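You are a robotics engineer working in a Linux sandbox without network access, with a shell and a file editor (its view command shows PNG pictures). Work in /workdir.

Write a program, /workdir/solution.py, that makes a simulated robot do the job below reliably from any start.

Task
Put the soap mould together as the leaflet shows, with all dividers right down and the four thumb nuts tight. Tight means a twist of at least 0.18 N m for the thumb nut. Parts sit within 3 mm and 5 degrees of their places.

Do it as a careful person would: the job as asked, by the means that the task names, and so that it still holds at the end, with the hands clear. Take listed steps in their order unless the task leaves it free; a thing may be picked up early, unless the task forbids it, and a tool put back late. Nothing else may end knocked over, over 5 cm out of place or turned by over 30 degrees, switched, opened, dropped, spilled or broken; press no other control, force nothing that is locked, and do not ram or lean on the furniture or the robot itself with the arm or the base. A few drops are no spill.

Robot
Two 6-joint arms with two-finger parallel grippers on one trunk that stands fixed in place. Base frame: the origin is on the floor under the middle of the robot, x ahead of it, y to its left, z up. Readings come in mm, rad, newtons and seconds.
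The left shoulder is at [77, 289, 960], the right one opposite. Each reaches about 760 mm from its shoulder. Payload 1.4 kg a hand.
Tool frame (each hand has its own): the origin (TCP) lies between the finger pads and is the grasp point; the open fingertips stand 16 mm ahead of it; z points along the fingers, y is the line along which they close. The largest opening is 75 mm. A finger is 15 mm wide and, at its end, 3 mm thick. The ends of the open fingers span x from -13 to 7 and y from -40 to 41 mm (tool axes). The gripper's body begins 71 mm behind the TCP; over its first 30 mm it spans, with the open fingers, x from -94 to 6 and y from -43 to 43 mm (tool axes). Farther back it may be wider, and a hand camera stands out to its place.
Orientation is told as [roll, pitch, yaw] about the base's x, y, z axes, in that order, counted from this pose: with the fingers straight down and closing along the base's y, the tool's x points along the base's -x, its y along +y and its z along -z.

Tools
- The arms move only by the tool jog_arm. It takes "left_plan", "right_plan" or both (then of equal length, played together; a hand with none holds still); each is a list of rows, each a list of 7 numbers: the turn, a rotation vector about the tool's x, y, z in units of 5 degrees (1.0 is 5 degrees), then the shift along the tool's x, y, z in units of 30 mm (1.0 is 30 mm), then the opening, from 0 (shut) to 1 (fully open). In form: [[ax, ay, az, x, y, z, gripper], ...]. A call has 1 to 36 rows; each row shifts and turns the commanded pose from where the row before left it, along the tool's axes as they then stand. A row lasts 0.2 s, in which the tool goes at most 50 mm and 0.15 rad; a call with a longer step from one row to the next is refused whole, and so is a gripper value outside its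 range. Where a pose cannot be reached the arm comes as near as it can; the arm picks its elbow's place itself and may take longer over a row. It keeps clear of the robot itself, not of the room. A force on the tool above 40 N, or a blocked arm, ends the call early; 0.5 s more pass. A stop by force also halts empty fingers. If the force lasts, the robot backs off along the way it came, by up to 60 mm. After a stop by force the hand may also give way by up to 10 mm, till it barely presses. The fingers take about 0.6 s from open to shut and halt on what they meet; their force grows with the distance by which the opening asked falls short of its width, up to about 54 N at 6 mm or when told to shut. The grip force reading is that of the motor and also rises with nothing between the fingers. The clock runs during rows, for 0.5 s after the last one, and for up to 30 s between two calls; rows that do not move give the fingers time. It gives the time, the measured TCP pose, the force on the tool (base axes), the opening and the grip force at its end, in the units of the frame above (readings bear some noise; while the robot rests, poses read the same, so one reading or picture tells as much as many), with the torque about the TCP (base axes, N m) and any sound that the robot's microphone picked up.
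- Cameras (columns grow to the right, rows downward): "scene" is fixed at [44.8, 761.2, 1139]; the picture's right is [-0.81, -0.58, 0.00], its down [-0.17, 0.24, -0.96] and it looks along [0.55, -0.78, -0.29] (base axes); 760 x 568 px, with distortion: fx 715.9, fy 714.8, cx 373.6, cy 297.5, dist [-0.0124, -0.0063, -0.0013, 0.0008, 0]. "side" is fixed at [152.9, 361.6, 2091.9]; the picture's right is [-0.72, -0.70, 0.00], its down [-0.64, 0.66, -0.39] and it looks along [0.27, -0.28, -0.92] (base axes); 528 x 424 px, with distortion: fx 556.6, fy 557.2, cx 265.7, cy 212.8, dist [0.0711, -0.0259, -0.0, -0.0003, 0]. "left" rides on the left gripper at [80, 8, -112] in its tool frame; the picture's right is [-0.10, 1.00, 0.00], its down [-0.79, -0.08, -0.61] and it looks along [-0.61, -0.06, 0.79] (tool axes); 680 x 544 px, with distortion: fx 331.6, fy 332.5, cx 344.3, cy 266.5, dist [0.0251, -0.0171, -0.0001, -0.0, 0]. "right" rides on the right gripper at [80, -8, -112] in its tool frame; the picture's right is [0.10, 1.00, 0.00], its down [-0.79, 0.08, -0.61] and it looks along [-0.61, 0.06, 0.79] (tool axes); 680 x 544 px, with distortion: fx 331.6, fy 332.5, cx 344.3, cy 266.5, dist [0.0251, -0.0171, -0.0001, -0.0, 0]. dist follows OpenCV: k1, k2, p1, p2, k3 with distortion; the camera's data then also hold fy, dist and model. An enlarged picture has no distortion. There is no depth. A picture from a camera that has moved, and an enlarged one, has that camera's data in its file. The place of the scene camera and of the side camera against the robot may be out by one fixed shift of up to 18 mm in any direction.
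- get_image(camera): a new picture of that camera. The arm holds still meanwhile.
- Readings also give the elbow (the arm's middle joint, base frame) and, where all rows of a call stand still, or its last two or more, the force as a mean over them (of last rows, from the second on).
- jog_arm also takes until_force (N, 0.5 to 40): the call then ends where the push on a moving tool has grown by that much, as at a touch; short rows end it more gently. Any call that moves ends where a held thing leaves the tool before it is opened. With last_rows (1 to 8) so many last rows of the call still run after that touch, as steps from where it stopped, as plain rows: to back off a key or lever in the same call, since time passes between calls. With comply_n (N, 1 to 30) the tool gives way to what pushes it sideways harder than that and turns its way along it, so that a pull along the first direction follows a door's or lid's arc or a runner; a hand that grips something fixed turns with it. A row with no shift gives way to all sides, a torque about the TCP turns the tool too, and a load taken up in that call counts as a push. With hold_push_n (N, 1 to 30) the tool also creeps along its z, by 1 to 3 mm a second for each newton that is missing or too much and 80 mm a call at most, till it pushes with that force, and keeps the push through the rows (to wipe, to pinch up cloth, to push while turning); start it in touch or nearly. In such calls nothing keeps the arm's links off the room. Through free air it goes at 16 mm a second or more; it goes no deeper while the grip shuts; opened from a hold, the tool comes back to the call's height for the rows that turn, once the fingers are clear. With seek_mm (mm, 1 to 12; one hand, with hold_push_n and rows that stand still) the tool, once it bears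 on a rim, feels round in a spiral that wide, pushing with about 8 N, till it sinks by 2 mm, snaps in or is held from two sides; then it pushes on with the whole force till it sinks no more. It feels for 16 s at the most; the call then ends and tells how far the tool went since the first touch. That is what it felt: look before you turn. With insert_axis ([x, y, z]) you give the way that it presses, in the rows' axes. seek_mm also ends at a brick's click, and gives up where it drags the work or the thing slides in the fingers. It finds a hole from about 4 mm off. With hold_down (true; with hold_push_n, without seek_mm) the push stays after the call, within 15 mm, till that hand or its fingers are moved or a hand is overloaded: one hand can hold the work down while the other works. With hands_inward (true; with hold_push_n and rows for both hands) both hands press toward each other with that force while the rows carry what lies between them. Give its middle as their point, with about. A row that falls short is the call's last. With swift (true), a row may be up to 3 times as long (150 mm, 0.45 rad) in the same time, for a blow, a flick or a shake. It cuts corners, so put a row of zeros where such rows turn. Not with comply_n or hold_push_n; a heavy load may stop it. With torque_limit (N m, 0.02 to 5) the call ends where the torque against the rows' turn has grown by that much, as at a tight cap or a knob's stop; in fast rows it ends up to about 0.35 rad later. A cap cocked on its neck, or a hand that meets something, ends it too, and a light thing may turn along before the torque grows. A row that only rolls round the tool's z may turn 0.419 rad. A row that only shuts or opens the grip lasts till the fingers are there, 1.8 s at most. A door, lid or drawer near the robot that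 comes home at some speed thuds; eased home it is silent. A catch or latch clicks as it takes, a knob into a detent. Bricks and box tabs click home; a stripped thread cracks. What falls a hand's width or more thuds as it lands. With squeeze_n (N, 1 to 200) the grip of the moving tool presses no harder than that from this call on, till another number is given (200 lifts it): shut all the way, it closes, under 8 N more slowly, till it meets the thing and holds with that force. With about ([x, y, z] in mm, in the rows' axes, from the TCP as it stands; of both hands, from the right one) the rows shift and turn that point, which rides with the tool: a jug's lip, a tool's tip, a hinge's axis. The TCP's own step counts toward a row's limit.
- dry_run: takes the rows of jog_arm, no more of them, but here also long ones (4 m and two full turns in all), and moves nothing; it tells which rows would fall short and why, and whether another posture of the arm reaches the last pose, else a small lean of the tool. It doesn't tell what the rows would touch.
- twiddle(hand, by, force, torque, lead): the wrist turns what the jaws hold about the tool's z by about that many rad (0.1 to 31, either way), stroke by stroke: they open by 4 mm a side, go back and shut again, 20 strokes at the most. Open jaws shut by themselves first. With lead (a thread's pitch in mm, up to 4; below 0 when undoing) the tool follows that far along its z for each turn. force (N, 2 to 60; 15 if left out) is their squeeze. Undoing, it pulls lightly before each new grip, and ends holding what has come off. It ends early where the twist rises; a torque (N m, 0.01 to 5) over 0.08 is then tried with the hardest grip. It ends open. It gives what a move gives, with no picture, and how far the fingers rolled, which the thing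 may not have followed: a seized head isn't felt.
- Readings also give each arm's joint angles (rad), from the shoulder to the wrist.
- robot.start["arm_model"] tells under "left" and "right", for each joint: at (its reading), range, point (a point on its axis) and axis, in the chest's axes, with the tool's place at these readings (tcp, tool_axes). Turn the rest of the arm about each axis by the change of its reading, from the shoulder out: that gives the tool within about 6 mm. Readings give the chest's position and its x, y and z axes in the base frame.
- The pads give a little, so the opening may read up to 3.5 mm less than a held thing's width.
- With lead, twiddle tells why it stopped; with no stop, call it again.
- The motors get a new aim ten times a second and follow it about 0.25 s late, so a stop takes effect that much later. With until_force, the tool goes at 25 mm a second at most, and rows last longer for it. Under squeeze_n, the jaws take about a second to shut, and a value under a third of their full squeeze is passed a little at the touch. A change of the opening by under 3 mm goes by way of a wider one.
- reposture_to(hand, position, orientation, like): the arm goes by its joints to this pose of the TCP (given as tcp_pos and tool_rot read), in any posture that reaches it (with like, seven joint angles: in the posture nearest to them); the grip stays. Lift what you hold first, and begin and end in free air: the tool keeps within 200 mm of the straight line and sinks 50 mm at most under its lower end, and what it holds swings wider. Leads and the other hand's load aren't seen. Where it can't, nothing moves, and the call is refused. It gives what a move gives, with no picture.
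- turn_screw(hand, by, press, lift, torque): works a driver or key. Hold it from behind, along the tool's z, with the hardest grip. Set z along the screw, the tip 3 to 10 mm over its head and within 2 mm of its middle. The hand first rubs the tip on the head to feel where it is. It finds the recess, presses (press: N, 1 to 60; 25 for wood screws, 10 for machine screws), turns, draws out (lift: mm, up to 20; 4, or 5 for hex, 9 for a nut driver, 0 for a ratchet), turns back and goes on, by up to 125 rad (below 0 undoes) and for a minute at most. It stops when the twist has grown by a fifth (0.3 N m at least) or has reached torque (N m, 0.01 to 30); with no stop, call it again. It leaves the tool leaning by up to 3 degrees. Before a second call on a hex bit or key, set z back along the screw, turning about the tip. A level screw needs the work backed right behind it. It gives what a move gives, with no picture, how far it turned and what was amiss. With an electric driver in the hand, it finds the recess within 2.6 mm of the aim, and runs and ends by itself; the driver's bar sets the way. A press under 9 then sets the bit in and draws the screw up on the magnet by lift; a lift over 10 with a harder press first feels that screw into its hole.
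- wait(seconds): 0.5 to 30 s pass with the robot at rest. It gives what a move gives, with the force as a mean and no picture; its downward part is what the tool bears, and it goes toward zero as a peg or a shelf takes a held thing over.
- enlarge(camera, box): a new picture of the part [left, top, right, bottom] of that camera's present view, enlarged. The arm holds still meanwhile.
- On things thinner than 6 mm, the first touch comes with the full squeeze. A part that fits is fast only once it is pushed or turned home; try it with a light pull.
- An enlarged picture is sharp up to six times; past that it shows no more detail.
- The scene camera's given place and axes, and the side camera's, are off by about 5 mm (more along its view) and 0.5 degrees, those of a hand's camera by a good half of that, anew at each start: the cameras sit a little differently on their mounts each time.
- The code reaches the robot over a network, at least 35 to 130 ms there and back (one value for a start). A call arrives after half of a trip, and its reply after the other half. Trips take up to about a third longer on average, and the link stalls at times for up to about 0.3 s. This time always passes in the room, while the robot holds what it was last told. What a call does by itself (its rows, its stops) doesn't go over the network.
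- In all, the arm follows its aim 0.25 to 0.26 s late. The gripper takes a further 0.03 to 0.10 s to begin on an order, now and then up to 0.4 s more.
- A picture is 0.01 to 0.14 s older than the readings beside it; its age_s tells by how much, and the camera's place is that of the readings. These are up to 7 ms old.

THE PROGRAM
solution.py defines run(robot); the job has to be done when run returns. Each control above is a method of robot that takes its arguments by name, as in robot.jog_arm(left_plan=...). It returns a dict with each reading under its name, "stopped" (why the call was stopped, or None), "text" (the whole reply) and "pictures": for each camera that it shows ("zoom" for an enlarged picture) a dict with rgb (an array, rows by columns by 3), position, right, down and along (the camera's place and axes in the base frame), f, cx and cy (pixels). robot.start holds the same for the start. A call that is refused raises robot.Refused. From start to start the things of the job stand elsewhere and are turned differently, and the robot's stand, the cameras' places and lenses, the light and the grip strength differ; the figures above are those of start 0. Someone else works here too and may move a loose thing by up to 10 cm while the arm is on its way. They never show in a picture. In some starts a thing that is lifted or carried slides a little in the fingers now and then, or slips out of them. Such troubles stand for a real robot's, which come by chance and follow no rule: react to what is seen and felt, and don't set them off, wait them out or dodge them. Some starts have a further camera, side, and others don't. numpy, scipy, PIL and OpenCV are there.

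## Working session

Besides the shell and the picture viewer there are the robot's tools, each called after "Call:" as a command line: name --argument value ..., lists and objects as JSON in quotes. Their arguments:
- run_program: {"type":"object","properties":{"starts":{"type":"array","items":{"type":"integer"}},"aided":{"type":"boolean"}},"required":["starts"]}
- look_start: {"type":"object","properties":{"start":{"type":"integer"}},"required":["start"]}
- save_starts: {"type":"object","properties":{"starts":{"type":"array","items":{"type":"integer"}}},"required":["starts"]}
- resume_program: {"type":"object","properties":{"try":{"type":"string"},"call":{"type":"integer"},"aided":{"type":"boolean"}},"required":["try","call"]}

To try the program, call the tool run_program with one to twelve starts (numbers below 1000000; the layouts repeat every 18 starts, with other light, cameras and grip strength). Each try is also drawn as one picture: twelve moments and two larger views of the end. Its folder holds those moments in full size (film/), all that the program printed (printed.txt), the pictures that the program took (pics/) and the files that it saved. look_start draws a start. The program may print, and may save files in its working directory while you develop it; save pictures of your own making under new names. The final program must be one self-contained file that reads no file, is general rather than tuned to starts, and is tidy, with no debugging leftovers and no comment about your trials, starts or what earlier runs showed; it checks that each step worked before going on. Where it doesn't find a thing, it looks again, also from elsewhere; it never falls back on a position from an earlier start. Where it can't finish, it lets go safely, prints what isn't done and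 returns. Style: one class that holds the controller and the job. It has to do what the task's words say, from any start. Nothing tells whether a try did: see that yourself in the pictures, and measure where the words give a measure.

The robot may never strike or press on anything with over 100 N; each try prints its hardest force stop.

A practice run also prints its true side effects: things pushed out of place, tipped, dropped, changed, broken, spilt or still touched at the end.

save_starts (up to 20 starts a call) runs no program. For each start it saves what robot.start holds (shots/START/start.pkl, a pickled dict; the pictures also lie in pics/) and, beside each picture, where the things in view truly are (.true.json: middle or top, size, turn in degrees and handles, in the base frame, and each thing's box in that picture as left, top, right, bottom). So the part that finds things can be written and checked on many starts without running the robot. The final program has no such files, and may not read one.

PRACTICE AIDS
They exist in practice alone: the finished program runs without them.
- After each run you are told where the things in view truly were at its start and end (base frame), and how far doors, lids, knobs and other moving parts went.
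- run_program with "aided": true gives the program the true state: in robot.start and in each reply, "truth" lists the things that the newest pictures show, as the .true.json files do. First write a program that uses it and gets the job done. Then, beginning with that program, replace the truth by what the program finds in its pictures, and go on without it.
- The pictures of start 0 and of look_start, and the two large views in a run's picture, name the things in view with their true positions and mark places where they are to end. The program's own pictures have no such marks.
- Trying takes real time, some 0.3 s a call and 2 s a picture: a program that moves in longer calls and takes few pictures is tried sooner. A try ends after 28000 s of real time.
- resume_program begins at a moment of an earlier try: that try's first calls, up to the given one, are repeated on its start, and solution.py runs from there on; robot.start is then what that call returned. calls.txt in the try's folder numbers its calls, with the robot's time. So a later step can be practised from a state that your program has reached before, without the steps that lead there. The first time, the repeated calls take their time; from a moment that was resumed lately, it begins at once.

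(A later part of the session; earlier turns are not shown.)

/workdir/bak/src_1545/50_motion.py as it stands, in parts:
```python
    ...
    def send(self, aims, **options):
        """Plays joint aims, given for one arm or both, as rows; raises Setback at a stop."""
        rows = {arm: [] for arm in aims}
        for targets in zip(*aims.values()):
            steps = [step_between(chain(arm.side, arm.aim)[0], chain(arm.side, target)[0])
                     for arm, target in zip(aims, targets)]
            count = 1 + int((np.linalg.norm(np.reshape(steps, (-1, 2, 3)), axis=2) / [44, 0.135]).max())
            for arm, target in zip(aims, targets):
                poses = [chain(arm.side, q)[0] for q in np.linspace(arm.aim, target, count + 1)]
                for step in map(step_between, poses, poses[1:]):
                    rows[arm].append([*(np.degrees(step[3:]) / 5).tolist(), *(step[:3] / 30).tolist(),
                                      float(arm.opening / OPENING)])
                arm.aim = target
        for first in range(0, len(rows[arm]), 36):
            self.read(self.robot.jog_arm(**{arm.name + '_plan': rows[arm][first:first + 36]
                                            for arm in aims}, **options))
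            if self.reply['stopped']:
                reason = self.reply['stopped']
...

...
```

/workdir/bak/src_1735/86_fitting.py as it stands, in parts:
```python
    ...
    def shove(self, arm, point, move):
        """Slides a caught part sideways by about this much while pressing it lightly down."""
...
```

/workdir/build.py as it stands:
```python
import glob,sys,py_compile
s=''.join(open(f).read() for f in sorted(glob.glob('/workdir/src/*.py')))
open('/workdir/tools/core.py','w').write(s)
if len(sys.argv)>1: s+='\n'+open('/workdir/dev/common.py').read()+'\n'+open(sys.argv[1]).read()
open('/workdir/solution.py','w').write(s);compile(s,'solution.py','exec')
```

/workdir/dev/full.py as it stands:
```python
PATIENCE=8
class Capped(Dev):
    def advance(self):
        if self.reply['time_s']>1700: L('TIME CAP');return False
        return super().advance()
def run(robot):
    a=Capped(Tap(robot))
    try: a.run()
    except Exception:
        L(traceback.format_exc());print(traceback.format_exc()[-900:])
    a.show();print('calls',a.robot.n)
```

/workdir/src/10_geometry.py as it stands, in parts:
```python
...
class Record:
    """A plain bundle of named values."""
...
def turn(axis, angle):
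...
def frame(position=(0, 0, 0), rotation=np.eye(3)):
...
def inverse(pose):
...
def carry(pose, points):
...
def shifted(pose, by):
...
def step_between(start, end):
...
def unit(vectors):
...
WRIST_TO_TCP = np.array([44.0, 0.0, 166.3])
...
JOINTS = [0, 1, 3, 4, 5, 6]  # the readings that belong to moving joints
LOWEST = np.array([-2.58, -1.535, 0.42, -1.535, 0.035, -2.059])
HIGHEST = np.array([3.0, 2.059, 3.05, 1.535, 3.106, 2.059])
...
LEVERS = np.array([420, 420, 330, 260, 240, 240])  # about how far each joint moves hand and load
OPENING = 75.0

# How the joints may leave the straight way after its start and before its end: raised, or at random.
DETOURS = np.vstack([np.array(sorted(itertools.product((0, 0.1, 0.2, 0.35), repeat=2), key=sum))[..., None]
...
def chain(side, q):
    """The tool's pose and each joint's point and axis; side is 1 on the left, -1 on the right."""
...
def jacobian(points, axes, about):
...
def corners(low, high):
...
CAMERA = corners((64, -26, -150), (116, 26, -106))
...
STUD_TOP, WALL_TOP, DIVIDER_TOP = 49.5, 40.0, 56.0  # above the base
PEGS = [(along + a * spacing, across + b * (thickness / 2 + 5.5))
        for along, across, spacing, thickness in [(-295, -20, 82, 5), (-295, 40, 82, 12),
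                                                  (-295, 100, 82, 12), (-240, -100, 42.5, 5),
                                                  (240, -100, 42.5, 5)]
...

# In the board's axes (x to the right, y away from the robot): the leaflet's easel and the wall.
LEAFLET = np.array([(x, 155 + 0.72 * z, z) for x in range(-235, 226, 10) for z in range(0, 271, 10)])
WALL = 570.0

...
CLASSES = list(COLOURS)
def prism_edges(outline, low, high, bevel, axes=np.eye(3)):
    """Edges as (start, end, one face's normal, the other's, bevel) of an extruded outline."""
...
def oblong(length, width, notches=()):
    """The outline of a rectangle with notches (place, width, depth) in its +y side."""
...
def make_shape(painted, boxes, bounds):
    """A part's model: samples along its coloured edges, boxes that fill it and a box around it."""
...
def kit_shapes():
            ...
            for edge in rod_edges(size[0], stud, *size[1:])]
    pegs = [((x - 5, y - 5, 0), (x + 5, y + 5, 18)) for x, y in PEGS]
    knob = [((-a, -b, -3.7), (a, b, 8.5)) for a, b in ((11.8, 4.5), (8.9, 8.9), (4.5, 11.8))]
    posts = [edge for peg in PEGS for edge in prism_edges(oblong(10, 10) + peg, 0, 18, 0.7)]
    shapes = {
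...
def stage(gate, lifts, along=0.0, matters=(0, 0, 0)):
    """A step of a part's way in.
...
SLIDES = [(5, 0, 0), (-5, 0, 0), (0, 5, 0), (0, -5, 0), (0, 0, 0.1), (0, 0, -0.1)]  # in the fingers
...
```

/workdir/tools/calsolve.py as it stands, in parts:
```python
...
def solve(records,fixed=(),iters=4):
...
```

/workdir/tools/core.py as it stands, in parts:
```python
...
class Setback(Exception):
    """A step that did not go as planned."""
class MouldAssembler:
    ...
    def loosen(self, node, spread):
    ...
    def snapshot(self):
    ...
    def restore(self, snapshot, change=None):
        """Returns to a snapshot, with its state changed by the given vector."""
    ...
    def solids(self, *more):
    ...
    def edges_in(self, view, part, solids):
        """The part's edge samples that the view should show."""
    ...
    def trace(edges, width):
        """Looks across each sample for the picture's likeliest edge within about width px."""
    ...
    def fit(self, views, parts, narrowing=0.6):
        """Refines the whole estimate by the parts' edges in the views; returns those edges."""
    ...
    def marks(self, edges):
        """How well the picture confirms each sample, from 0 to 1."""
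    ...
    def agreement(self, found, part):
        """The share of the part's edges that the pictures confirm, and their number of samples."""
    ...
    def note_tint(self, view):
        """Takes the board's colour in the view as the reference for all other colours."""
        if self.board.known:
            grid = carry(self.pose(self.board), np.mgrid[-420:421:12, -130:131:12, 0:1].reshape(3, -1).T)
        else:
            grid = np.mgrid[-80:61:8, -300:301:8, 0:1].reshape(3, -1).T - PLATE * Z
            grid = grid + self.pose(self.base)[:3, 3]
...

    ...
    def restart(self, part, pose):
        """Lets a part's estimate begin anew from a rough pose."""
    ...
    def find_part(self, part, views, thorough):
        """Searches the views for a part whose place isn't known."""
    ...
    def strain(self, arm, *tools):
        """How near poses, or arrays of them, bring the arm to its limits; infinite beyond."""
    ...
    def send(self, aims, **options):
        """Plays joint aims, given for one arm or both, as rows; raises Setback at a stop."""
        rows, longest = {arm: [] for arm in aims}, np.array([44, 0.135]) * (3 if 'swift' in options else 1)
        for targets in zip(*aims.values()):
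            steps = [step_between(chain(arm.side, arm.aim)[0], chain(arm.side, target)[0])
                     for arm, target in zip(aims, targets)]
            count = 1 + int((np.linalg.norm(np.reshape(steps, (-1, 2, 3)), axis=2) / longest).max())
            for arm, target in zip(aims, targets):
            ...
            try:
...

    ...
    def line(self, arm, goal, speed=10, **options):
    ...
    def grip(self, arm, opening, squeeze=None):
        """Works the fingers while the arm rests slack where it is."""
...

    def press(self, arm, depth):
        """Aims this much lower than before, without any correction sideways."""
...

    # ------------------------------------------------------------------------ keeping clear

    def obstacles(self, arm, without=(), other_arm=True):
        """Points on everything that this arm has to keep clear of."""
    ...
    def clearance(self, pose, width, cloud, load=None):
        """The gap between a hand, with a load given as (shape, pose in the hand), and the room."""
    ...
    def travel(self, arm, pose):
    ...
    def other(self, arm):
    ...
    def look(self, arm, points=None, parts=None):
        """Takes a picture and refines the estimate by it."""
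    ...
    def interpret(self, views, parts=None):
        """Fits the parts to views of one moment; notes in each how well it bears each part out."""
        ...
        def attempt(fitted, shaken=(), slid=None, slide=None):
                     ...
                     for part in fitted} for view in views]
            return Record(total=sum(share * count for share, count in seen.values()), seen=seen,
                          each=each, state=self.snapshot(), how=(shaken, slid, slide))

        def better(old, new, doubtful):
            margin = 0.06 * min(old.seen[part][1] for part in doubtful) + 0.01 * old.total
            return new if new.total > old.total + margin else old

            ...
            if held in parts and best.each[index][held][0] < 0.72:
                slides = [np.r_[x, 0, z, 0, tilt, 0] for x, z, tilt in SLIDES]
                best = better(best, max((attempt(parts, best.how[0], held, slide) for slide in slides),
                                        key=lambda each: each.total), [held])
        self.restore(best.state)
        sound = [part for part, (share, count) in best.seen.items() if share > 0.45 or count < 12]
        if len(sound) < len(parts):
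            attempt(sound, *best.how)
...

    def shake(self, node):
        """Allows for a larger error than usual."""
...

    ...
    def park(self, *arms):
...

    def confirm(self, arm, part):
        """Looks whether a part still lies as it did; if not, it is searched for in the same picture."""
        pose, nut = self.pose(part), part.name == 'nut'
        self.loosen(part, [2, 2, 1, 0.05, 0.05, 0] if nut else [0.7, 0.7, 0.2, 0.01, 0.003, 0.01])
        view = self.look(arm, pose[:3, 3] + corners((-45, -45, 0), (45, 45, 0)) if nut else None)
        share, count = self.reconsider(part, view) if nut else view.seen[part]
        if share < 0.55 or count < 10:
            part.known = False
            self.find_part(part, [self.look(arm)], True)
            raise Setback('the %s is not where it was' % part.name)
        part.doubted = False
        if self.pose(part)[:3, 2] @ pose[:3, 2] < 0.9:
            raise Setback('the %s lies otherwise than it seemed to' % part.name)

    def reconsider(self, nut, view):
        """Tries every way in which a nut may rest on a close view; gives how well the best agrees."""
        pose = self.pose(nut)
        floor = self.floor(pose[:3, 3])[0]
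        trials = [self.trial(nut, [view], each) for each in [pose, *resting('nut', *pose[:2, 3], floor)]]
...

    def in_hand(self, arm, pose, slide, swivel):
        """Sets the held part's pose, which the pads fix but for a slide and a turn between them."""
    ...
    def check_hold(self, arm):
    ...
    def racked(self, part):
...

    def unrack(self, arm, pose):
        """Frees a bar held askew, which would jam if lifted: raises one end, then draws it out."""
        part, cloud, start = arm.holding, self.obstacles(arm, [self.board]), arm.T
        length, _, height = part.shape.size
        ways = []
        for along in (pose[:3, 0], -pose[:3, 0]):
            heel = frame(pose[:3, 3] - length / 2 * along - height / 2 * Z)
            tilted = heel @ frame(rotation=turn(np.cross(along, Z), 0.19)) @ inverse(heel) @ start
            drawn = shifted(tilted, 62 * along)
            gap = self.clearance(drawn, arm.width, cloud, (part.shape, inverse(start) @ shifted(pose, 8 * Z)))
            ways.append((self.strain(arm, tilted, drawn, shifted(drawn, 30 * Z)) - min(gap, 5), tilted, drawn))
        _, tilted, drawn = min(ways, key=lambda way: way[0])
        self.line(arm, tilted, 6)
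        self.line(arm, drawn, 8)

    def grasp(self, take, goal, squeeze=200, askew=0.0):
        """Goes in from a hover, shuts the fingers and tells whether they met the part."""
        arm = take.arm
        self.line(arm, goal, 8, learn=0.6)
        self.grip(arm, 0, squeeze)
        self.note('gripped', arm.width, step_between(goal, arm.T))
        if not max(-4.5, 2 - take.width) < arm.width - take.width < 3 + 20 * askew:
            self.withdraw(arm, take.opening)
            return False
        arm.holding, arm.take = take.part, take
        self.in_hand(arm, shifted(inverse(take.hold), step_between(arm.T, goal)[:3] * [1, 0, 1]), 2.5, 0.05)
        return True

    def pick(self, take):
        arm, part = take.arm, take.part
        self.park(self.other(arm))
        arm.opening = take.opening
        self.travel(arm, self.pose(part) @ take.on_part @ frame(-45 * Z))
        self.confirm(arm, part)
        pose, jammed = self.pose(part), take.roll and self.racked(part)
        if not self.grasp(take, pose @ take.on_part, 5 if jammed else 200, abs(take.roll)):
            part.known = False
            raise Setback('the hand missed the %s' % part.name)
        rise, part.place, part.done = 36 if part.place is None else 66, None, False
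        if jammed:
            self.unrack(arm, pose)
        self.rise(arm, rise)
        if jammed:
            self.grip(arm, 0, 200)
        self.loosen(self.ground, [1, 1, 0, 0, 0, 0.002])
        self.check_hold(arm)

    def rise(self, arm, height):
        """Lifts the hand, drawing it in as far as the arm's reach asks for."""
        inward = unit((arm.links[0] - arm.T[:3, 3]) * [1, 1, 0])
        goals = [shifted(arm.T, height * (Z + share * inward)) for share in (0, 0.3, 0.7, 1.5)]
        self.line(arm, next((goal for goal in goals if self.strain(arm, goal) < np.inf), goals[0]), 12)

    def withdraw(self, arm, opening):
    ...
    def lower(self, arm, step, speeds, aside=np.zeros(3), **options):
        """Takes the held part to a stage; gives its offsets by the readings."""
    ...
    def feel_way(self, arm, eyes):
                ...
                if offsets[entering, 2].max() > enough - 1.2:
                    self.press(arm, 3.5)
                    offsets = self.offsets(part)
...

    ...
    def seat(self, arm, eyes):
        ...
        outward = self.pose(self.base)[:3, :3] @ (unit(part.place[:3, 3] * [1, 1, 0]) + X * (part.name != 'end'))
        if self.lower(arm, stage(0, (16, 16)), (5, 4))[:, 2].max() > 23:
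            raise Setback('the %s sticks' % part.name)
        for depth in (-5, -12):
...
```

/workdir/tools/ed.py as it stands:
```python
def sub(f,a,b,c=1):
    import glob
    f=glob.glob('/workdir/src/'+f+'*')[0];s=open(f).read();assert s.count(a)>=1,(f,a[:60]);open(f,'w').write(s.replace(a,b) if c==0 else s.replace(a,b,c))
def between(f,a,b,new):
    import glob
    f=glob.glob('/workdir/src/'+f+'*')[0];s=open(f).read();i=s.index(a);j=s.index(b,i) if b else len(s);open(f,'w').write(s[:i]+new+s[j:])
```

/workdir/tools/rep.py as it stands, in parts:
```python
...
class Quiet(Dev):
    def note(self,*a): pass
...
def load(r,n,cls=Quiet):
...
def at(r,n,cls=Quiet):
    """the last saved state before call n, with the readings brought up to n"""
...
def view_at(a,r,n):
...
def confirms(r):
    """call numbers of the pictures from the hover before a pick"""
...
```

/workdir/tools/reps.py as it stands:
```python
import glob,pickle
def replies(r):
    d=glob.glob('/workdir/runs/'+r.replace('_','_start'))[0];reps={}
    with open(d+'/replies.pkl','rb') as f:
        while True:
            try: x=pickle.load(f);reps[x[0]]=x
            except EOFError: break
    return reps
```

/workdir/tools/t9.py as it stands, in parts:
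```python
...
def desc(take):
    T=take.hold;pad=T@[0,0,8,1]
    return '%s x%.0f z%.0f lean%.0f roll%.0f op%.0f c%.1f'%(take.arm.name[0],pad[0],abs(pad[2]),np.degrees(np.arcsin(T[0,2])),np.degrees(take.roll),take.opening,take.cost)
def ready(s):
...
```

View /workdir/v/m.jpg

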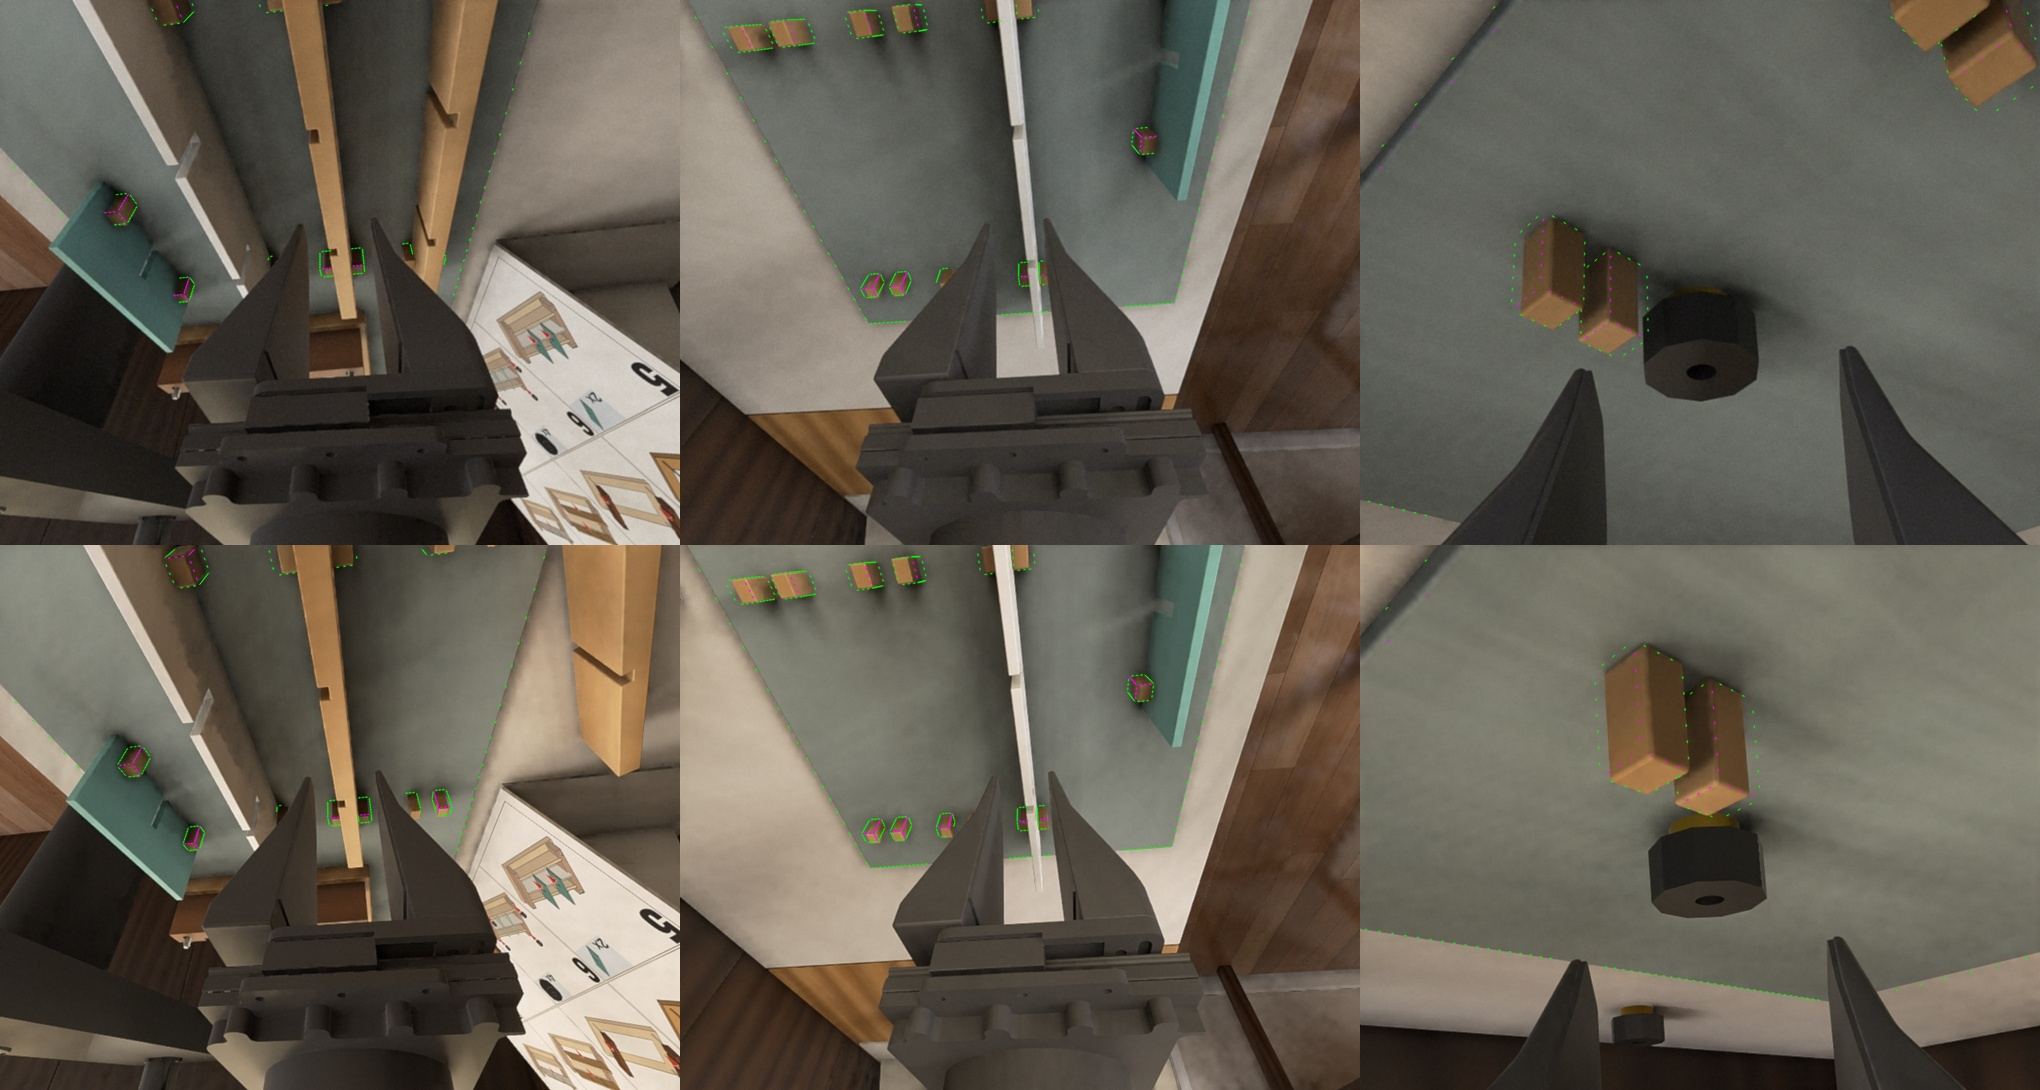

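```bash
cd /workdir/tools && cat > t34.py <<'EOF'
from rep import *
cases=[]
for r in ('021_32','021_24','021_21'):
    c=confirms(r)
    for n,kind in [x for x in c if x[1] not in('end','nut')][1:]+[x for x in c if x[1]=='nut']:
        a=at(r,n);v=view_at(a,r,n);a.note_tint(v);a.shake(a.board);a.shake(a.ground)
        for p in a.kit: a.shake(p) if not p.done else 0
        cases.append((a,v,a.snapshot(),kind))
def shape(P):
    sx,sy,h,bev,g12,g5,l1,l2,ax,ay,bx,by,dy1,dy2=P
    pegs=[(along+i*sp,ac+j*g) for along,ac,sp,g in [(ax,ay,l1,g5),(ax,ay+dy1,l1,g12),(ax,ay+dy2,l1,g12),(-bx,by,l2,g5),(bx,by,l2,g5)] for i in(-1,1) for j in(-1,1)]
    board=((-430,-140,-6),(430,140,0));posts=[e for p in pegs for e in prism_edges(oblong(sx,sy)+p,0,h,bev)]
    s=make_shape([('board',prism_edges(oblong(860,280),-6,0,1)),('pine',posts)],[board]+[((x-sx/2,y-sy/2,0),(x+sx/2,y+sy/2,h)) for x,y in pegs],board)
    s.flip=np.eye(4);s.detail=np.zeros(len(s.centres),bool);return s
def score(P,refit=False):
    s=shape(P);tot=cnt=0
    for k,(a,v,snap,kind) in enumerate(cases):
        a.board.shape=s
        if refit:
            a.restore(snap);a.fit([v],[a.board,a.base]+[p for p in a.kit if p.known and p.name!='nut' and p.done])
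        e=a.edges_in(v,a.board,a.solids())
        if e is None: continue
        a.trace(e,2.5);m=e.colours==CLASSES.index('pine');tot+=(e.trust*a.marks(e))[m].sum();cnt+=e.trust[m].sum()
    return tot/cnt
P=np.array([8,8,18,.7,11,7.5,82,42.5,-295,-20,240,-100,60,120.])
for it in range(4):
    print(round(score(P,True),3),P,flush=True)
    for j in range(len(P)):
        ds=np.array([-1,-.5,-.2,0,.2,.5,1])*(.5 if j==3 else 1);P[j]+=ds[np.argmax([score(P+d*np.eye(len(P))[j]) for d in ds])]
print(round(score(P,True),3),P)
EOF
time python3 t34.py
```

```text
0.605 [   8.     8.    18.     0.7   11.     7.5   82.    42.5 -295.   -20.   240.  -100.    60.   120. ]
0.741 [   8.5    8.    18.2    0.6   10.     7.    82.2   42.7 -295.   -20.   239.8  -99.8   60.2  119.8]
0.834 [   9.     8.2   18.2    0.6   10.2    6.8   82.7   42.9 -295.   -20.   239.8  -99.8   60.2  119.8]
0.892 [   9.5    8.2   18.2    0.7   10.2    6.8   82.9   42.9 -295.   -19.8  239.8  -99.8   60.   119.8]
0.907 [   9.7    8.    18.2    0.6   10.2    6.8   82.9   42.9 -295.   -19.8  239.8  -99.8   60.   119.8]
real	0m58.421s
user	1m10.433s
sys	0m0.143s
```

```bash
cd /workdir/tools && sed -i 's/^P=np.array.*/P=np.array([10,8,18,.7,10.3,6.8,83.1,42.5,-295,-20,240,-100,60,120.])/; s/range(4):/range(2):/' t34.py && python3 t34.py
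```

```text
0.911 [  10.     8.    18.     0.7   10.3    6.8   83.1   42.5 -295.   -20.   240.  -100.    60.   120. ]
0.914 [   9.8    8.    18.     0.7   10.3    6.8   83.1   42.5 -295.   -20.   240.  -100.    60.   120. ]
0.919 [   9.8    8.    18.     0.7   10.3    6.6   83.1   42.5 -295.   -20.   240.  -100.    60.   120. ]
```

```bash
cd /workdir && grep -n "plan\|SETBACK\|gripped" runs/021_start18/log.txt | head -20 | cut -c1-170; grep -h "plan" runs/021_start*/log.txt | awk '{print $4,$5,$6,$7,$8,$9,$10,$11,$12,$13,$14}' | grep -v "^nut" | awk '$0!~/ 0\.0 \[/' | cut -c1-100 | sort | head -40
```

```text
65:25 62.7 plan end right True 0.7 -0.10471975511965978 [0. 0. 7.] 0.20943951023931956
70:30 77.7 gripped 21.6 [ 3.73  0.16 -0.64 -0.   -0.    0.  ]
95:45 109.0 plan end right False 3.7 -0.10471975511965978 [-36.   0.   7.] 0.8377580409572782
100:50 124.4 gripped 21.6 [ 2.14 -0.79 -1.65 -0.   -0.    0.01]
108:56 140.0 plan end left True 0.3 0.0 [0. 0. 7.] -0.20943951023931956
113:61 156.5 gripped 21.7 [ 2.13  0.59 -1.47  0.   -0.   -0.  ]
138:76 187.9 plan side left True 4.5 -0.20943951023931956 [56.  0.  7.] -0.20943951023931956
143:83 206.1 gripped 15.3 [-2.76 -0.43 -3.55  0.   -0.01 -0.01]
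154:93 228.3 SETBACK the base is not where it was
157:97 242.9 SETBACK the arm was stopped: stopped in row 25 (left hand): the held thing left the tool; the commanded pose is now the measured one
190:109 261.3 plan side left False 2.4 0.0 [0. 0. 7.] -0.4188790204786391
195:114 281.7 gripped 11.3 [-0.17  0.28  0.41 -0.    0.    0.  ]
250:132 316.3 plan side right True 0.0 0.0 [0. 0. 7.] 0.0
255:137 342.7 gripped 11.3 [ 0.15 -0.08  0.46  0.01  0.   -0.  ]
314:164 395.7 plan side left True 2.5 -0.10471975511965978 [56.  0.  7.] -0.6283185307179586
324:168 411.2 SETBACK the side is not where it was
327:169 417.2 SETBACK the side cannot be reached
369:181 442.1 plan side left True 2.5 -0.10471975511965978 [56.  0.  7.] -0.6283185307179586
379:185 460.3 SETBACK the side is not where it was
382:186 466.4 SETBACK the side cannot be reached
end right False 3.0 -0.20943951023931956 [ 0. -0. -7.] -0.20943951023931956 
end right False 3.7 -0.10471975511965978 [-36. 0. 7.] 0.8377580409572782  
end right True 0.7 -0.10471975511965978 [0. 0. 7.] 0.20943951023931956  
end right True 0.8 -0.20943951023931956 [ 0. -0. -7.] 0.0 
end right True 1.2 -0.10471975511965978 [ 0. -0. -7.] -0.20943951023931956 
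end right True 2.1 -0.20943951023931956 [0. 0. 7.] -0.8377580409572782  
end right True 2.1 -0.20943951023931956 [0. 0. 7.] -0.8377580409572782  
end right True 2.8 -0.20943951023931956 [36. 0. 7.] -0.8377580409572782  
side left True 1.3 -0.3141592653589793 [0. 0. 7.] 0.0  
side left True 1.7 -0.10471975511965978 [0. 0. 7.] 0.6283185307179586  
side left True 2.5 -0.10471975511965978 [56. 0. 7.] -0.6283185307179586  
side left True 2.5 -0.10471975511965978 [56. 0. 7.] -0.6283185307179586  
side left True 2.7 -0.5235987755982988 [ 0. -0. -7.] 0.4188790204786391 
side left True 2.8 -0.6283185307179586 [0. 0. 7.] 0.20943951023931956  
side left True 3.3 -0.10471975511965978 [0. 0. 7.] -0.4188790204786391  
side left True 3.7 -0.10471975511965978 [18. 0. 7.] -0.6283185307179586  
side left True 3.8 -0.10471975511965978 [56. 0. 7.] -0.6283185307179586  
side left True 4.5 -0.20943951023931956 [56. 0. 7.] -0.20943951023931956  
```

```bash
cd /workdir && python3 tools/ctx.py 021_18 81 89 l | cut -c1-200; python3 tools/ctx.py 021_21 1 500 | grep -B14 -A1 "sticks" | cut -c1-200 | head -40
```

```text
81 204 l 2 op0 5 -> [590 380 784] w 19.7 g 0.0 F [ 1  0 -1] 
82 205 l 2 op0 5 -> [589 380 784] w 15.3 g 8.1 F [6 2 0] 
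83 206 l 2 op0 5 -> [589 380 784] w 15.3 g 8.5 F [5 1 0] 
      83 gripped 15.3 [-2.76 -0.43 -3.55 0. -0.01 -0.01]
84 210 l 14 op0  -> [586 371 812] w 13.9 g 5.5 F [10  4 -3] 
85 213 l 14 op0  -> [588 418 816] w 13.6 g 4.5 F [-14  -8   0] 
86 215 l 7 op0  -> [575 408 847] w 13.6 g 3.5 F [16  4 -2] 
87 217 l 2 op0 200 -> [576 408 847] w 11.6 g 53.9 F [-6 -1 -1] 
88 221 l 17 op0  -> [570 191 889] w 11.3 g 52.9 F [-8 22 14] 
89 reposture_to
      107 seen [[-0.1, 1.4, 59.8], [0.1, 0.2, 68.3]] [-0.65 -0.38 2.36 -0.01 -0.01 -0.01]
108 224 r 14 op0  -> [458 152 861] w 21.6 g 52.2 F [1 0 3] 
      108 lowered [43.5 52.5] [-0.01 0.03 0.05] [[0.5, -1.3, 50.0], [0.7, -1.7, 59.1]]
109 226 r 5 op0  -> [457 152 857] w 21.6 g 52.1 F [ 0 -1  1] 
      109 pressed [[1.0, -1.0, 45.5], [1.2, -1.6, 54.3]]
      111 look right en 0.53/86 ba 0.99/163 SHAKEN table right left
      111 look left en 0.77/134 ba 0.88/214 SHAKEN table right left
      111 seen [[-0.0, 0.3, 43.8], [0.2, -0.5, 52.5]] [-0.73 -0.46 2.35 -0.01 -0.01 -0.01]
112 229 r 9 op0  -> [458 150 853] w 21.6 g 52.0 F [0 0 2] 
      112 lowered [35.5 43.5] [-0.01 0.14 0.11] [[0.4, 0.2, 40.6], [0.5, 0.4, 48.8]]
113 231 r 5 op0  -> [458 151 849] w 21.6 g 51.7 F [0 1 3] 
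      113 pressed [[0.1, -0.2, 37.1], [0.3, 0.0, 45.2]]
114 233 r 9 op0  -> [461 151 831] w 21.6 g 51.8 F [0 2 3] 
      114 lowered [16 16] [0. 0. 0.] [[0.3, -0.6, 22.1], [0.3, -0.2, 23.1]]
      114 SETBACK the end sticks
115 236 r 11 op0  -> [460 150 888] w 21.6 g 52.1 F [ 1  3 -4] 
```

```bash
cd /workdir/tools && python3 - <<'EOF'
from ed import *
# geometry
sub('10',"thickness / 2 + 5.5))","thickness / 2 + 4.3))")
sub('10',"""[(-295, -20, 82, 5), (-295, 40, 82, 12),
                                                  (-295, 100, 82, 12),""","""[(-295, -20, 83.1, 5), (-295, 40, 83.1, 12),
                                                  (-295, 100, 83.1, 12),""")
sub('10',"oblong(10, 10) + peg","oblong(10, 8) + peg")
sub('10',"((x - 5, y - 5, 0), (x + 5, y + 5, 18))","((x - 5, y - 4, 0), (x + 5, y + 4, 18))")
sub('10',"LOWEST = np.array([-2.58, -1.535,","LOWEST = np.array([-2.58, -0.62,")
sub('10',"WALL = 570.0","WALL, SILL = 570.0, 535.0")
sub('10',"the leaflet's easel and the wall.","the leaflet's easel, the wall\n# and its window's sill.")
# wall
sub('50',"""        if self.board.known:
            gaps.append(WALL - carry(inverse(self.pose(self.board)), outline)[:, 0].max())
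        return min(gaps)
""","""        return min(*gaps, self.wall_gap(pose, outline))

    def wall_gap(self, pose, outline):
        \"\"\"How far a hand's outline, and the motor that stands out at the wrist, are from the wall.\"\"\"
        wrist = carry(pose, -WRIST_TO_TCP)
        motor = wrist + 75 * unit((wrist - self.right.links[0]) * [1, 1, 0])
        aside, _, height = carry(inverse(self.pose(self.board)), np.vstack([outline, motor])).T
        gap = min((np.where(height > 150, SILL, WALL) - aside).min(), SILL - 43 - aside[-1])
        return gap if self.board.known else np.inf
""")
# no swift rows
sub('50',"""        rows, longest = {arm: [] for arm in aims}, np.array([44, 0.135]) * (3 if 'swift' in options else 1)
""","""        rows = {arm: [] for arm in aims}
""")
sub('50',"axis=2) / longest).max())","axis=2) / LONGEST_ROW).max())")
sub('10',"OPENING = 75.0\n","OPENING = 75.0\nLONGEST_ROW = np.array([46, 0.144])  # shift and turn\n")
# rise
sub('85',"""        inward = unit((arm.links[0] - arm.T[:3, 3]) * [1, 1, 0])
        goals = [shifted(arm.T, height * (Z + share * inward)) for share in (0, 0.3, 0.7, 1.5)]
""","""        inward = unit((arm.links[0] - arm.T[:3, 3]) * [1, 1, 0])
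        leftward = np.clip(5 - self.wall_gap(arm.T, carry(arm.T, CAMERA)), 0, 40) * Y
        goals = [shifted(arm.T, height * (Z + share * inward) + leftward) for share in (0, 0.3, 0.7, 1.5)]
""")
sub('85',"drawing it in as far as the arm's reach asks for.","drawing it in as far as the arm's reach and the wall ask for.")
between('85',"    def unrack(","    def pick(",'''    def unrack(self, arm, pose):
        """Frees a bar held askew, which would jam if lifted: raises one end, then draws it out."""
        part, cloud, start = arm.holding, self.obstacles(arm, [self.board]), arm.T
        length, _, height = part.shape.size
        ways = []
        for along in (pose[:3, 0], -pose[:3, 0]):
            heel = frame(pose[:3, 3] - length / 2 * along - height / 2 * Z)
            tilted = heel @ frame(rotation=turn(np.cross(along, Z), 0.19)) @ inverse(heel) @ start
            drawn = shifted(tilted, 66 * along)
            gap = self.clearance(drawn, arm.width, cloud, (part.shape, inverse(start) @ shifted(pose, 8 * Z)))
            overhang = max(0, (pose[:3, 3] - start[:3, 3]) @ along - 8)
            cost = self.strain(arm, tilted, drawn, shifted(drawn, 30 * Z)) - min(gap, 5) + overhang / 4
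            ways.append((cost, along, tilted, drawn))
        _, along, tilted, drawn = min(ways, key=lambda way: way[0])
        self.line(arm, tilted, 6)
        self.line(arm, drawn, 8)
        short = (drawn[:3, 3] - arm.T[:3, 3]) @ along
        if short > 7:
            self.shove(arm, min(short, 20) * along)

    def grasp(self, take, goal, squeeze=200):
        """Goes in from a hover, shuts the fingers and tells whether they met the part."""
        arm = take.arm
        for attempt in range(3):
            if attempt:
                self.line(arm, goal @ frame(-45 * Z), 14)
            self.line(arm, goal @ frame(-26 * Z), 5, learn=0.8)
            if np.all(abs(step_between(arm.T, goal)[:2]) < (2.5, 1.5)):
                break
        self.line(arm, goal, 6, learn=0.6)
        self.grip(arm, 0, squeeze)
        self.note('gripped', arm.width, step_between(goal, arm.T))
        if not max(-4.5, 2 - take.width) < arm.width - take.width < 3 + take.excess:
            self.withdraw(arm, take.opening)
            return False
        arm.holding, arm.take = take.part, take
        self.in_hand(arm, shifted(inverse(take.hold), step_between(arm.T, goal)[:3] * [1, 0, 1]), 2.5, 0.05)
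        return True

''')
between('50',"    def press(","    # ------------------------------------------------------------------------ keeping clear",'''    def shove(self, arm, by):
        """Shifts the aim from where it was, without any correction for friction or a miss."""
        pose, points, axes = chain(arm.side, arm.aim)
        change = np.linalg.solve(jacobian(points, axes, pose[:3, 3]), np.r_[by, 0, 0, 0])
        self.send({arm: arm.aim + np.outer([0.25, 0.5, 0.75, 1, 1], change)})

''')
sub('86',"self.press(arm, 3.5)","self.shove(arm, -3.5 * Z)")
sub('86',"""        if self.lower(arm, stage(0, (16, 16)), (5, 4))[:, 2].max() > 23:
            raise""","""        if all(self.lower(arm, stage(0, (lift, lift)), (5, 4))[:, 2].max() > 23 for lift in (16, 6)):
            raise""")
EOF
cd /workdir && cat > tools/t35.py <<'EOF'
from rep import *
def best_shift(self, part, views):
    pose, scores, shifts = part.T, [], np.arange(-110, 111, 1.25)
    for shift in shifts:
        part.T = pose @ frame(shift * X)
        found = [self.edges_in(view, part, self.solids()) for view in views]
        found = [edges for edges in found if edges is not None]
        for edges in found:
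            self.trace(edges, 2.5)
        scores.append(sum(edges.trust @ (self.marks(edges) - 0.45) for edges in found))
    part.T = pose
    return shifts[np.argmax(scores)],max(scores),scores[88]
for s in (18,21,24,26,27,28,29,30,31,32,33,35):
    r='021_%d'%s;out=[]
    for n,kind in confirms(r):
        if kind=='nut': continue
        a=at(r,n);v=view_at(a,r,n);arm=v.arm
        tip=carry(arm.T,45*Z);p=min([p for p in a.kit if p.name==kind and not p.done],key=lambda p:np.linalg.norm(a.pose(p)[:3,3]-tip))
        P=a.pose(p);a.loosen(p,[0.7, 0.7, 0.2, 0.01, 0.003, 0.01]);a.interpret([v]);t=time.time();b=best_shift(a,p,[v])
        out.append('%d%s %.2f/%d b%.2f m%.0f s%.0f(%.0f/%.0f)'%(n,kind[:2],*v.seen[p],v.seen[a.board][0],np.linalg.norm(a.pose(p)[:3,3]-P[:3,3]),*b))
    print(s,' | '.join(out),'%.1fs'%(time.time()-t),flush=True)
EOF
python3 build.py dev/full.py && cd tools && python3 t35.py
```

```text
18 28en 0.98/172 b0.94 m3 s0(91/91) | 48en 0.91/188 b0.86 m1 s0(86/86) | 59en 0.92/174 b0.97 m1 s0(82/82) | 79si 0.96/111 b0.88 m0 s0(57/57) | 112si 0.95/149 b0.26 m2 s0(74/74) | 135si 0.98/126 b0.03 m1 s0(67/67) | 167si 0.51/178 b0.14 m1 s-4(10/9) | 184si 0.52/178 b0.16 m1 s15(12/10) | 201si 0.42/109 b0.21 m1 s-26(-7/-11) | 218si 0.53/178 b0.22 m0 s11(15/12) 0.5s
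21 28en 0.96/164 b0.94 m1 s0(84/84) | 49en 0.96/141 b0.95 m1 s0(72/72) | 97en 0.78/177 b0.95 m1 s0(51/51) | 136si 0.93/121 b0.94 m0 s0(58/58) | 158si 0.92/137 b0.91 m1 s0(64/64) | 179si 0.95/137 b0.91 m0 s0(68/68) | 190si 0.98/134 b0.88 m1 s0(71/71) | 211lo 0.87/132 b0.93 m0 s0(55/55) | 232sh 0.79/102 b0.82 m0 s0(35/35) | 259sh 0.86/101 b0.93 m0 s0(40/40) 0.4s
24 28en 0.95/159 b0.94 m1 s0(79/79) | 48en 0.90/171 b0.87 m2 s0(78/78) | 59en 0.94/174 b0.94 m1 s0(85/85) | 79si 0.92/115 b0.89 m2 s0(54/54) | 100si 0.84/160 b0.91 m2 s0(59/59) | 124lo 0.86/136 b0.94 m0 s0(53/53) | 146sh 0.98/102 b0.93 m0 s0(55/55) | 167sh 0.78/97 b0.92 m1 s1(32/30) 0.4s
26 28en 0.95/187 b0.93 m1 s0(93/93) | 50en 0.96/172 b0.92 m0 s0(88/88) | 70en 0.95/189 b0.87 m1 s0(95/95) | 82en 0.93/162 b0.92 m0 s0(79/79) | 102si 0.98/139 b0.94 m2 s0(74/74) | 123si 0.92/149 b0.82 m1 s-1(70/69) | 151lo 0.94/134 b0.94 m1 s0(67/67) | 171sh 0.81/102 b0.92 m0 s0(37/37) | 192sh 0.77/102 b0.89 m1 s-1(33/33) 0.4s
27 40en 0.70/143 b0.92 m8 s-29(65/45) | 96en 0.97/163 b0.97 m1 s0(85/85) | 123en 0.92/174 b0.96 m2 s0(80/80) | 144si 0.72/149 b0.83 m1 s-75(62/36) | 288si 0.43/93 b0.91 m1 s-41(-3/-7) 0.5s
28 28en 0.97/167 b0.89 m1 s0(87/87) | 56en 0.97/112 b0.82 m5 s0(59/59) | 64en 0.98/104 b0.79 m2 s0(55/55) | 76en 0.97/106 b0.79 m0 s0(55/55) 0.4s
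29 54en 0.96/135 b0.94 m1 s0(69/69) | 75en 0.88/180 b0.91 m1 s0(61/61) | 96si 0.99/145 b0.91 m1 s0(79/79) | 134si 0.94/127 b0.82 m6 s0(61/61) | 164lo 0.89/132 b0.93 m3 s0(56/56) | 185sh 0.97/83 b0.94 m0 s0(43/43) | 206sh 0.91/100 b0.89 m0 s0(46/46) 0.4s
30 28en 0.94/160 b0.91 m1 s0(79/79) | 50en 0.92/146 b0.97 m0 s0(68/68) | 70en 0.96/110 b0.96 m2 s0(56/56) | 113si 0.71/112 b0.90 m1 s0(29/29) | 190si 0.87/151 b0.85 m0 s0(61/61) 0.6s
31 28en 0.89/143 b0.79 m5 s0(62/62) | 49en 0.78/178 b0.85 m2 s0(57/57) | 69si 0.74/188 b0.86 m0 s0(53/53) | 90si 0.98/154 b0.95 m0 s0(81/81) | 124si 0.96/128 b0.93 m1 s0(66/66) | 147lo 0.94/130 b0.91 m1 s0(62/62) | 167sh 0.88/101 b0.89 m1 s0(43/43) | 188sh 0.97/102 b0.91 m1 s0(53/53) 0.4s
32 28en 0.95/159 b0.92 m1 s0(80/80) | 55en 0.90/135 b0.96 m2 s0(60/60) | 81en 0.93/169 b0.91 m2 s0(81/81) | 101si 0.82/112 b0.88 m3 s0(42/42) | 127si 0.96/128 b0.93 m0 s0(66/66) | 153lo 0.86/136 b0.94 m1 s0(56/56) | 174sh 0.93/102 b0.90 m2 s0(49/49) | 197sh 0.75/84 b0.90 m2 s0(25/25) 0.4s
33 28en 0.91/154 b0.95 m7 s0(69/69) | 51en 0.85/163 b0.80 m4 s0(65/65) | 62en 0.96/163 b0.84 m1 s0(83/83) | 82si 0.87/164 b0.91 m1 s0(68/68) | 104si 0.98/154 b0.91 m0 s0(80/80) | 129si 0.92/156 b0.86 m1 s0(74/74) | 153lo 0.87/131 b0.92 m1 s0(55/55) | 174sh 0.83/102 b0.86 m1 s0(39/39) | 196sh 0.98/99 b0.93 m0 s0(53/53) 0.4s
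35 28en 0.95/165 b0.91 m2 s0(82/82) | 50en 0.90/149 b0.86 m0 s0(67/67) | 62en 0.95/172 b0.99 m0 s0(87/87) | 82si 0.97/142 b0.89 m2 s0(74/74) | 110si 0.98/133 b0.92 m3 s0(71/71) | 135lo 0.79/133 b0.91 m1 s0(46/46) | 156sh 0.99/102 b0.94 m1 s0(55/55) | 178sh 0.97/100 b0.92 m1 s0(52/52) 0.4s
```

```bash
cd /workdir/tools && python3 - <<'EOF'
from ed import *
sub('60',"""            return Record(total=sum(share * count for share, count in seen.values()), seen=seen,
""","""            return Record(total=sum((share - 0.45) * count for share, count in seen.values()), seen=seen,
""")
sub('60',"""            margin = 0.06 * min(old.seen[part][1] for part in doubtful) + 0.01 * old.total
""","""            margin = 0.06 * min(old.seen[part][1] for part in doubtful) + 0.02 * abs(old.total)
""")
sub('60',"""                slides = [np.r_[x, 0, z, 0, tilt, 0] for x, z, tilt in SLIDES]
""","""                self.restore(best.state)
                slides = [np.r_[x, 0, z, 0, tilt, 0] for x, z, tilt in [*SLIDES, (self.best_shift(held, views), 0, 0)]]
""")
sub('60',"""    def shake(self, node):""",'''    def best_shift(self, part, views):
        """How far a bar has to be shifted along its length for its ends and grooves to fit the views."""
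        pose, scores = part.T, {0: 0}
        for shift in np.arange(-110, 111, 1.25) if part.name != 'nut' else []:
            part.T = pose @ frame(shift * X)
            found = [edges for view in views if (edges := self.edges_in(view, part, self.solids()))]
            for edges in found:
                self.trace(edges, 2.5)
            scores[shift] = sum(edges.trust @ (self.marks(edges) - 0.45) for edges in found)
        part.T = pose
        return max(scores, key=scores.get)

    def shake(self, node):''')
between('85',"    def confirm(","    def reconsider(",'''    def confirm(self, arm, part):
        """Looks whether a part still lies as it did; if not, it is searched for from there."""
        pose, nut = self.pose(part), part.name == 'nut'
        self.loosen(part, [2, 2, 1, 0.05, 0.05, 0] if nut else [0.7, 0.7, 0.2, 0.01, 0.003, 0.01])
        view = self.look(arm, pose[:3, 3] + corners((-45, -45, 0), (45, 45, 0)) if nut else None)
        share, count = self.reconsider(part, view) if nut else view.seen[part]
        if share < 0.87 and abs(shift := self.best_shift(part, [view])) > 3:
            self.restart(part, self.pose(part) @ frame(shift * X))
            share, count = self.agreement(self.fit([view], [part]), part)
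        if share < 0.6 or count < 10:
            part.known = False
            self.find_part(part, [self.look(arm)], True)
            raise Setback('the %s is not where it was' % part.name)
        part.doubted, change = False, step_between(pose, self.pose(part))
        if np.linalg.norm(change[:3]) > 12 or np.linalg.norm(change[3:5 if nut else 6]) > (0.4 if nut else 0.15):
            raise Setback('the %s lies otherwise than it seemed to' % part.name)

''')
between('85',"    def pick(","    def rise(",'''    def pick(self, take):
        arm, part = take.arm, take.part
        self.park(self.other(arm))
        arm.opening = take.opening
        self.travel(arm, self.pose(part) @ take.on_part @ frame(-45 * Z))
        self.confirm(arm, part)
        pose, jammed = self.pose(part), take.excess > 0 and self.racked(part)
        if self.clearance(pose @ take.on_part, take.opening, self.obstacles(arm, [part], False)) < 0.5:
            raise Setback('something stands too near the %s' % part.name)
        if not self.grasp(take, pose @ take.on_part, 5 if jammed or take.excess > 4 else 200):
            part.known = False
            raise Setback('the hand missed the %s' % part.name)
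        rise, part.place, part.done = 36 if part.place is None else 66, None, False
        if jammed:
            self.unrack(arm, pose)
        self.grip(arm, 0, 200)
        self.rise(arm, rise)
        self.loosen(self.ground, [1, 1, 0, 0, 0, 0.002])
        self.check_hold(arm)

''')
EOF
cd /workdir; git -C /workdir status >/dev/null 2>&1; cp bak/src_021/* /tmp/ 2>/dev/null; sed -i "s/np.degrees(take.roll)/np.degrees(take.roll)/" tools/t9.py; python3 build.py dev/full.py; cd tools; python3 t9.py 4 12 14; cat ../shots/4/pics/000_side.true.json | python3 -c "
import json,sys
for t in json.load(sys.stdin)['things']: print(t['name'],t['centre'],t['yaw'],t['tilt'])"
```

```text
== layout 4 [419.66 -10.31]
   end [ 422. -131.] r x0 z7 lean24 roll0 op40 c0.6 0.3s
   end [418. 111.] r x-18 z7 lean-36 roll18 op44 c2.6 0.7s
   side [359. -11.] l x0 z7 lean0 roll0 op30 c0.0 0.6s
   side [480.  -9.] NONE 2.3s
   long divider [420. -10.] l x0 z15 lean-12 roll0 op23 c0.3 0.6s
   short divider [420. -48.] r x26 z15 lean12 roll0 op23 c0.8 0.4s
   short divider [419.  27.] l x26 z15 lean12 roll0 op23 c0.8 0.4s
   nut [ 504. -130.] r x-1 z5 lean14 roll0 op43 c0.8 0.2s
   nut [500. 112.] l x4 z6 lean-45 roll0 op43 c2.0 0.2s
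   nut [336. 109.] r x-0 z5 lean11 roll0 op43 c0.8 0.2s
   nut [ 340. -133.] r x-1 z5 lean14 roll0 op43 c0.8 0.2s
== layout 12 [400. -12.]
   end [ 400. -133.] r x18 z7 lean0 roll0 op40 c0.4 0.3s
   end [400. 109.] r x-18 z7 lean-36 roll12 op43 c2.1 0.7s
   side [340. -12.] l x0 z7 lean0 roll0 op30 c0.0 0.4s
   side [460. -12.] l x18 z7 lean48 roll0 op30 c4.7 | @[396. 278. 766.] | l x18 z7 lean-12 roll0 op30 c0.7 2.0s
   long divider [400. -12.] l x0 z15 lean-12 roll0 op23 c0.3 0.6s
   short divider [400. -50.] r x34 z15 lean0 roll0 op23 c0.7 0.4s
   short divider [400.  26.] l x-34 z15 lean0 roll0 op23 c0.8 0.5s
   nut [ 482. -133.] r x-1 z5 lean14 roll0 op43 c0.8 0.2s
   nut [482. 109.] r x-3 z6 lean42 roll0 op43 c2.4 1.5s
   nut [318. 109.] r x0 z5 lean-3 roll0 op43 c0.8 0.2s
   nut [ 318. -133.] r x-1 z0 lean9 roll0 op43 c4.1 | HAND [398. -64. 920.] l x-1 z5 lean14 roll0 op41 c1.0 1.6s
== layout 14 [400.  81.]
   end [400. -40.] r x0 z7 lean0 roll0 op40 c0.1 0.3s
   end [400. 202.] r x0 z7 lean48 roll0 op40 c2.6 | @[440.  81. 782.] | l x0 z7 lean0 roll0 op40 c0.0 1.2s
   side [340.  81.] l x0 z7 lean0 roll0 op30 c0.0 0.4s
   side [460.  81.] l x18 z7 lean0 roll0 op30 c0.4 0.3s
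   long divider [400.  81.] l x0 z15 lean0 roll0 op23 c0.0 0.5s
   short divider [400.  44.] l x34 z15 lean0 roll0 op23 c0.7 0.5s
   short divider [400. 118.] l x-34 z15 lean12 roll0 op23 c1.0 0.4s
   nut [482. -40.] r x-1 z5 lean14 roll0 op43 c0.8 0.3s
   nut [482. 202.] l x-0 z5 lean7 roll0 op43 c0.9 0.2s
   nut [318. 202.] r x-2 z6 lean28 roll0 op43 c2.0 1.5s
   nut [318. -40.] r x-1 z6 lean7 roll0 op43 c2.0 0.2s
mould base [525.0, -29.0, 779.0] -89.0 0
mould end [630.0, -426.0, 766.0] 61.0 0
mould side [672.0, 319.0, 750.0] -108.0 93
short divider [393.0, 210.0, 774.0] -89.0 0
mould end [616.0, -288.0, 766.0] -180.0 0
mould side [532.0, 266.0, 766.0] -89.0 0
short divider [397.0, -270.0, 774.0] -89.0 0
long divider [472.0, 266.0, 774.0] -89.0 0
thumb nut [441.0, -203.0, 755.0] 165.0 0
thumb nut [448.0, -278.0, 755.0] -127.0 0
thumb nut [420.0, -390.0, 755.0] -120.0 0
thumb nut [508.0, -405.0, 755.0] 47.0 0
mould kit board [495.0, -29.0, 752.0] -89.0 0
```

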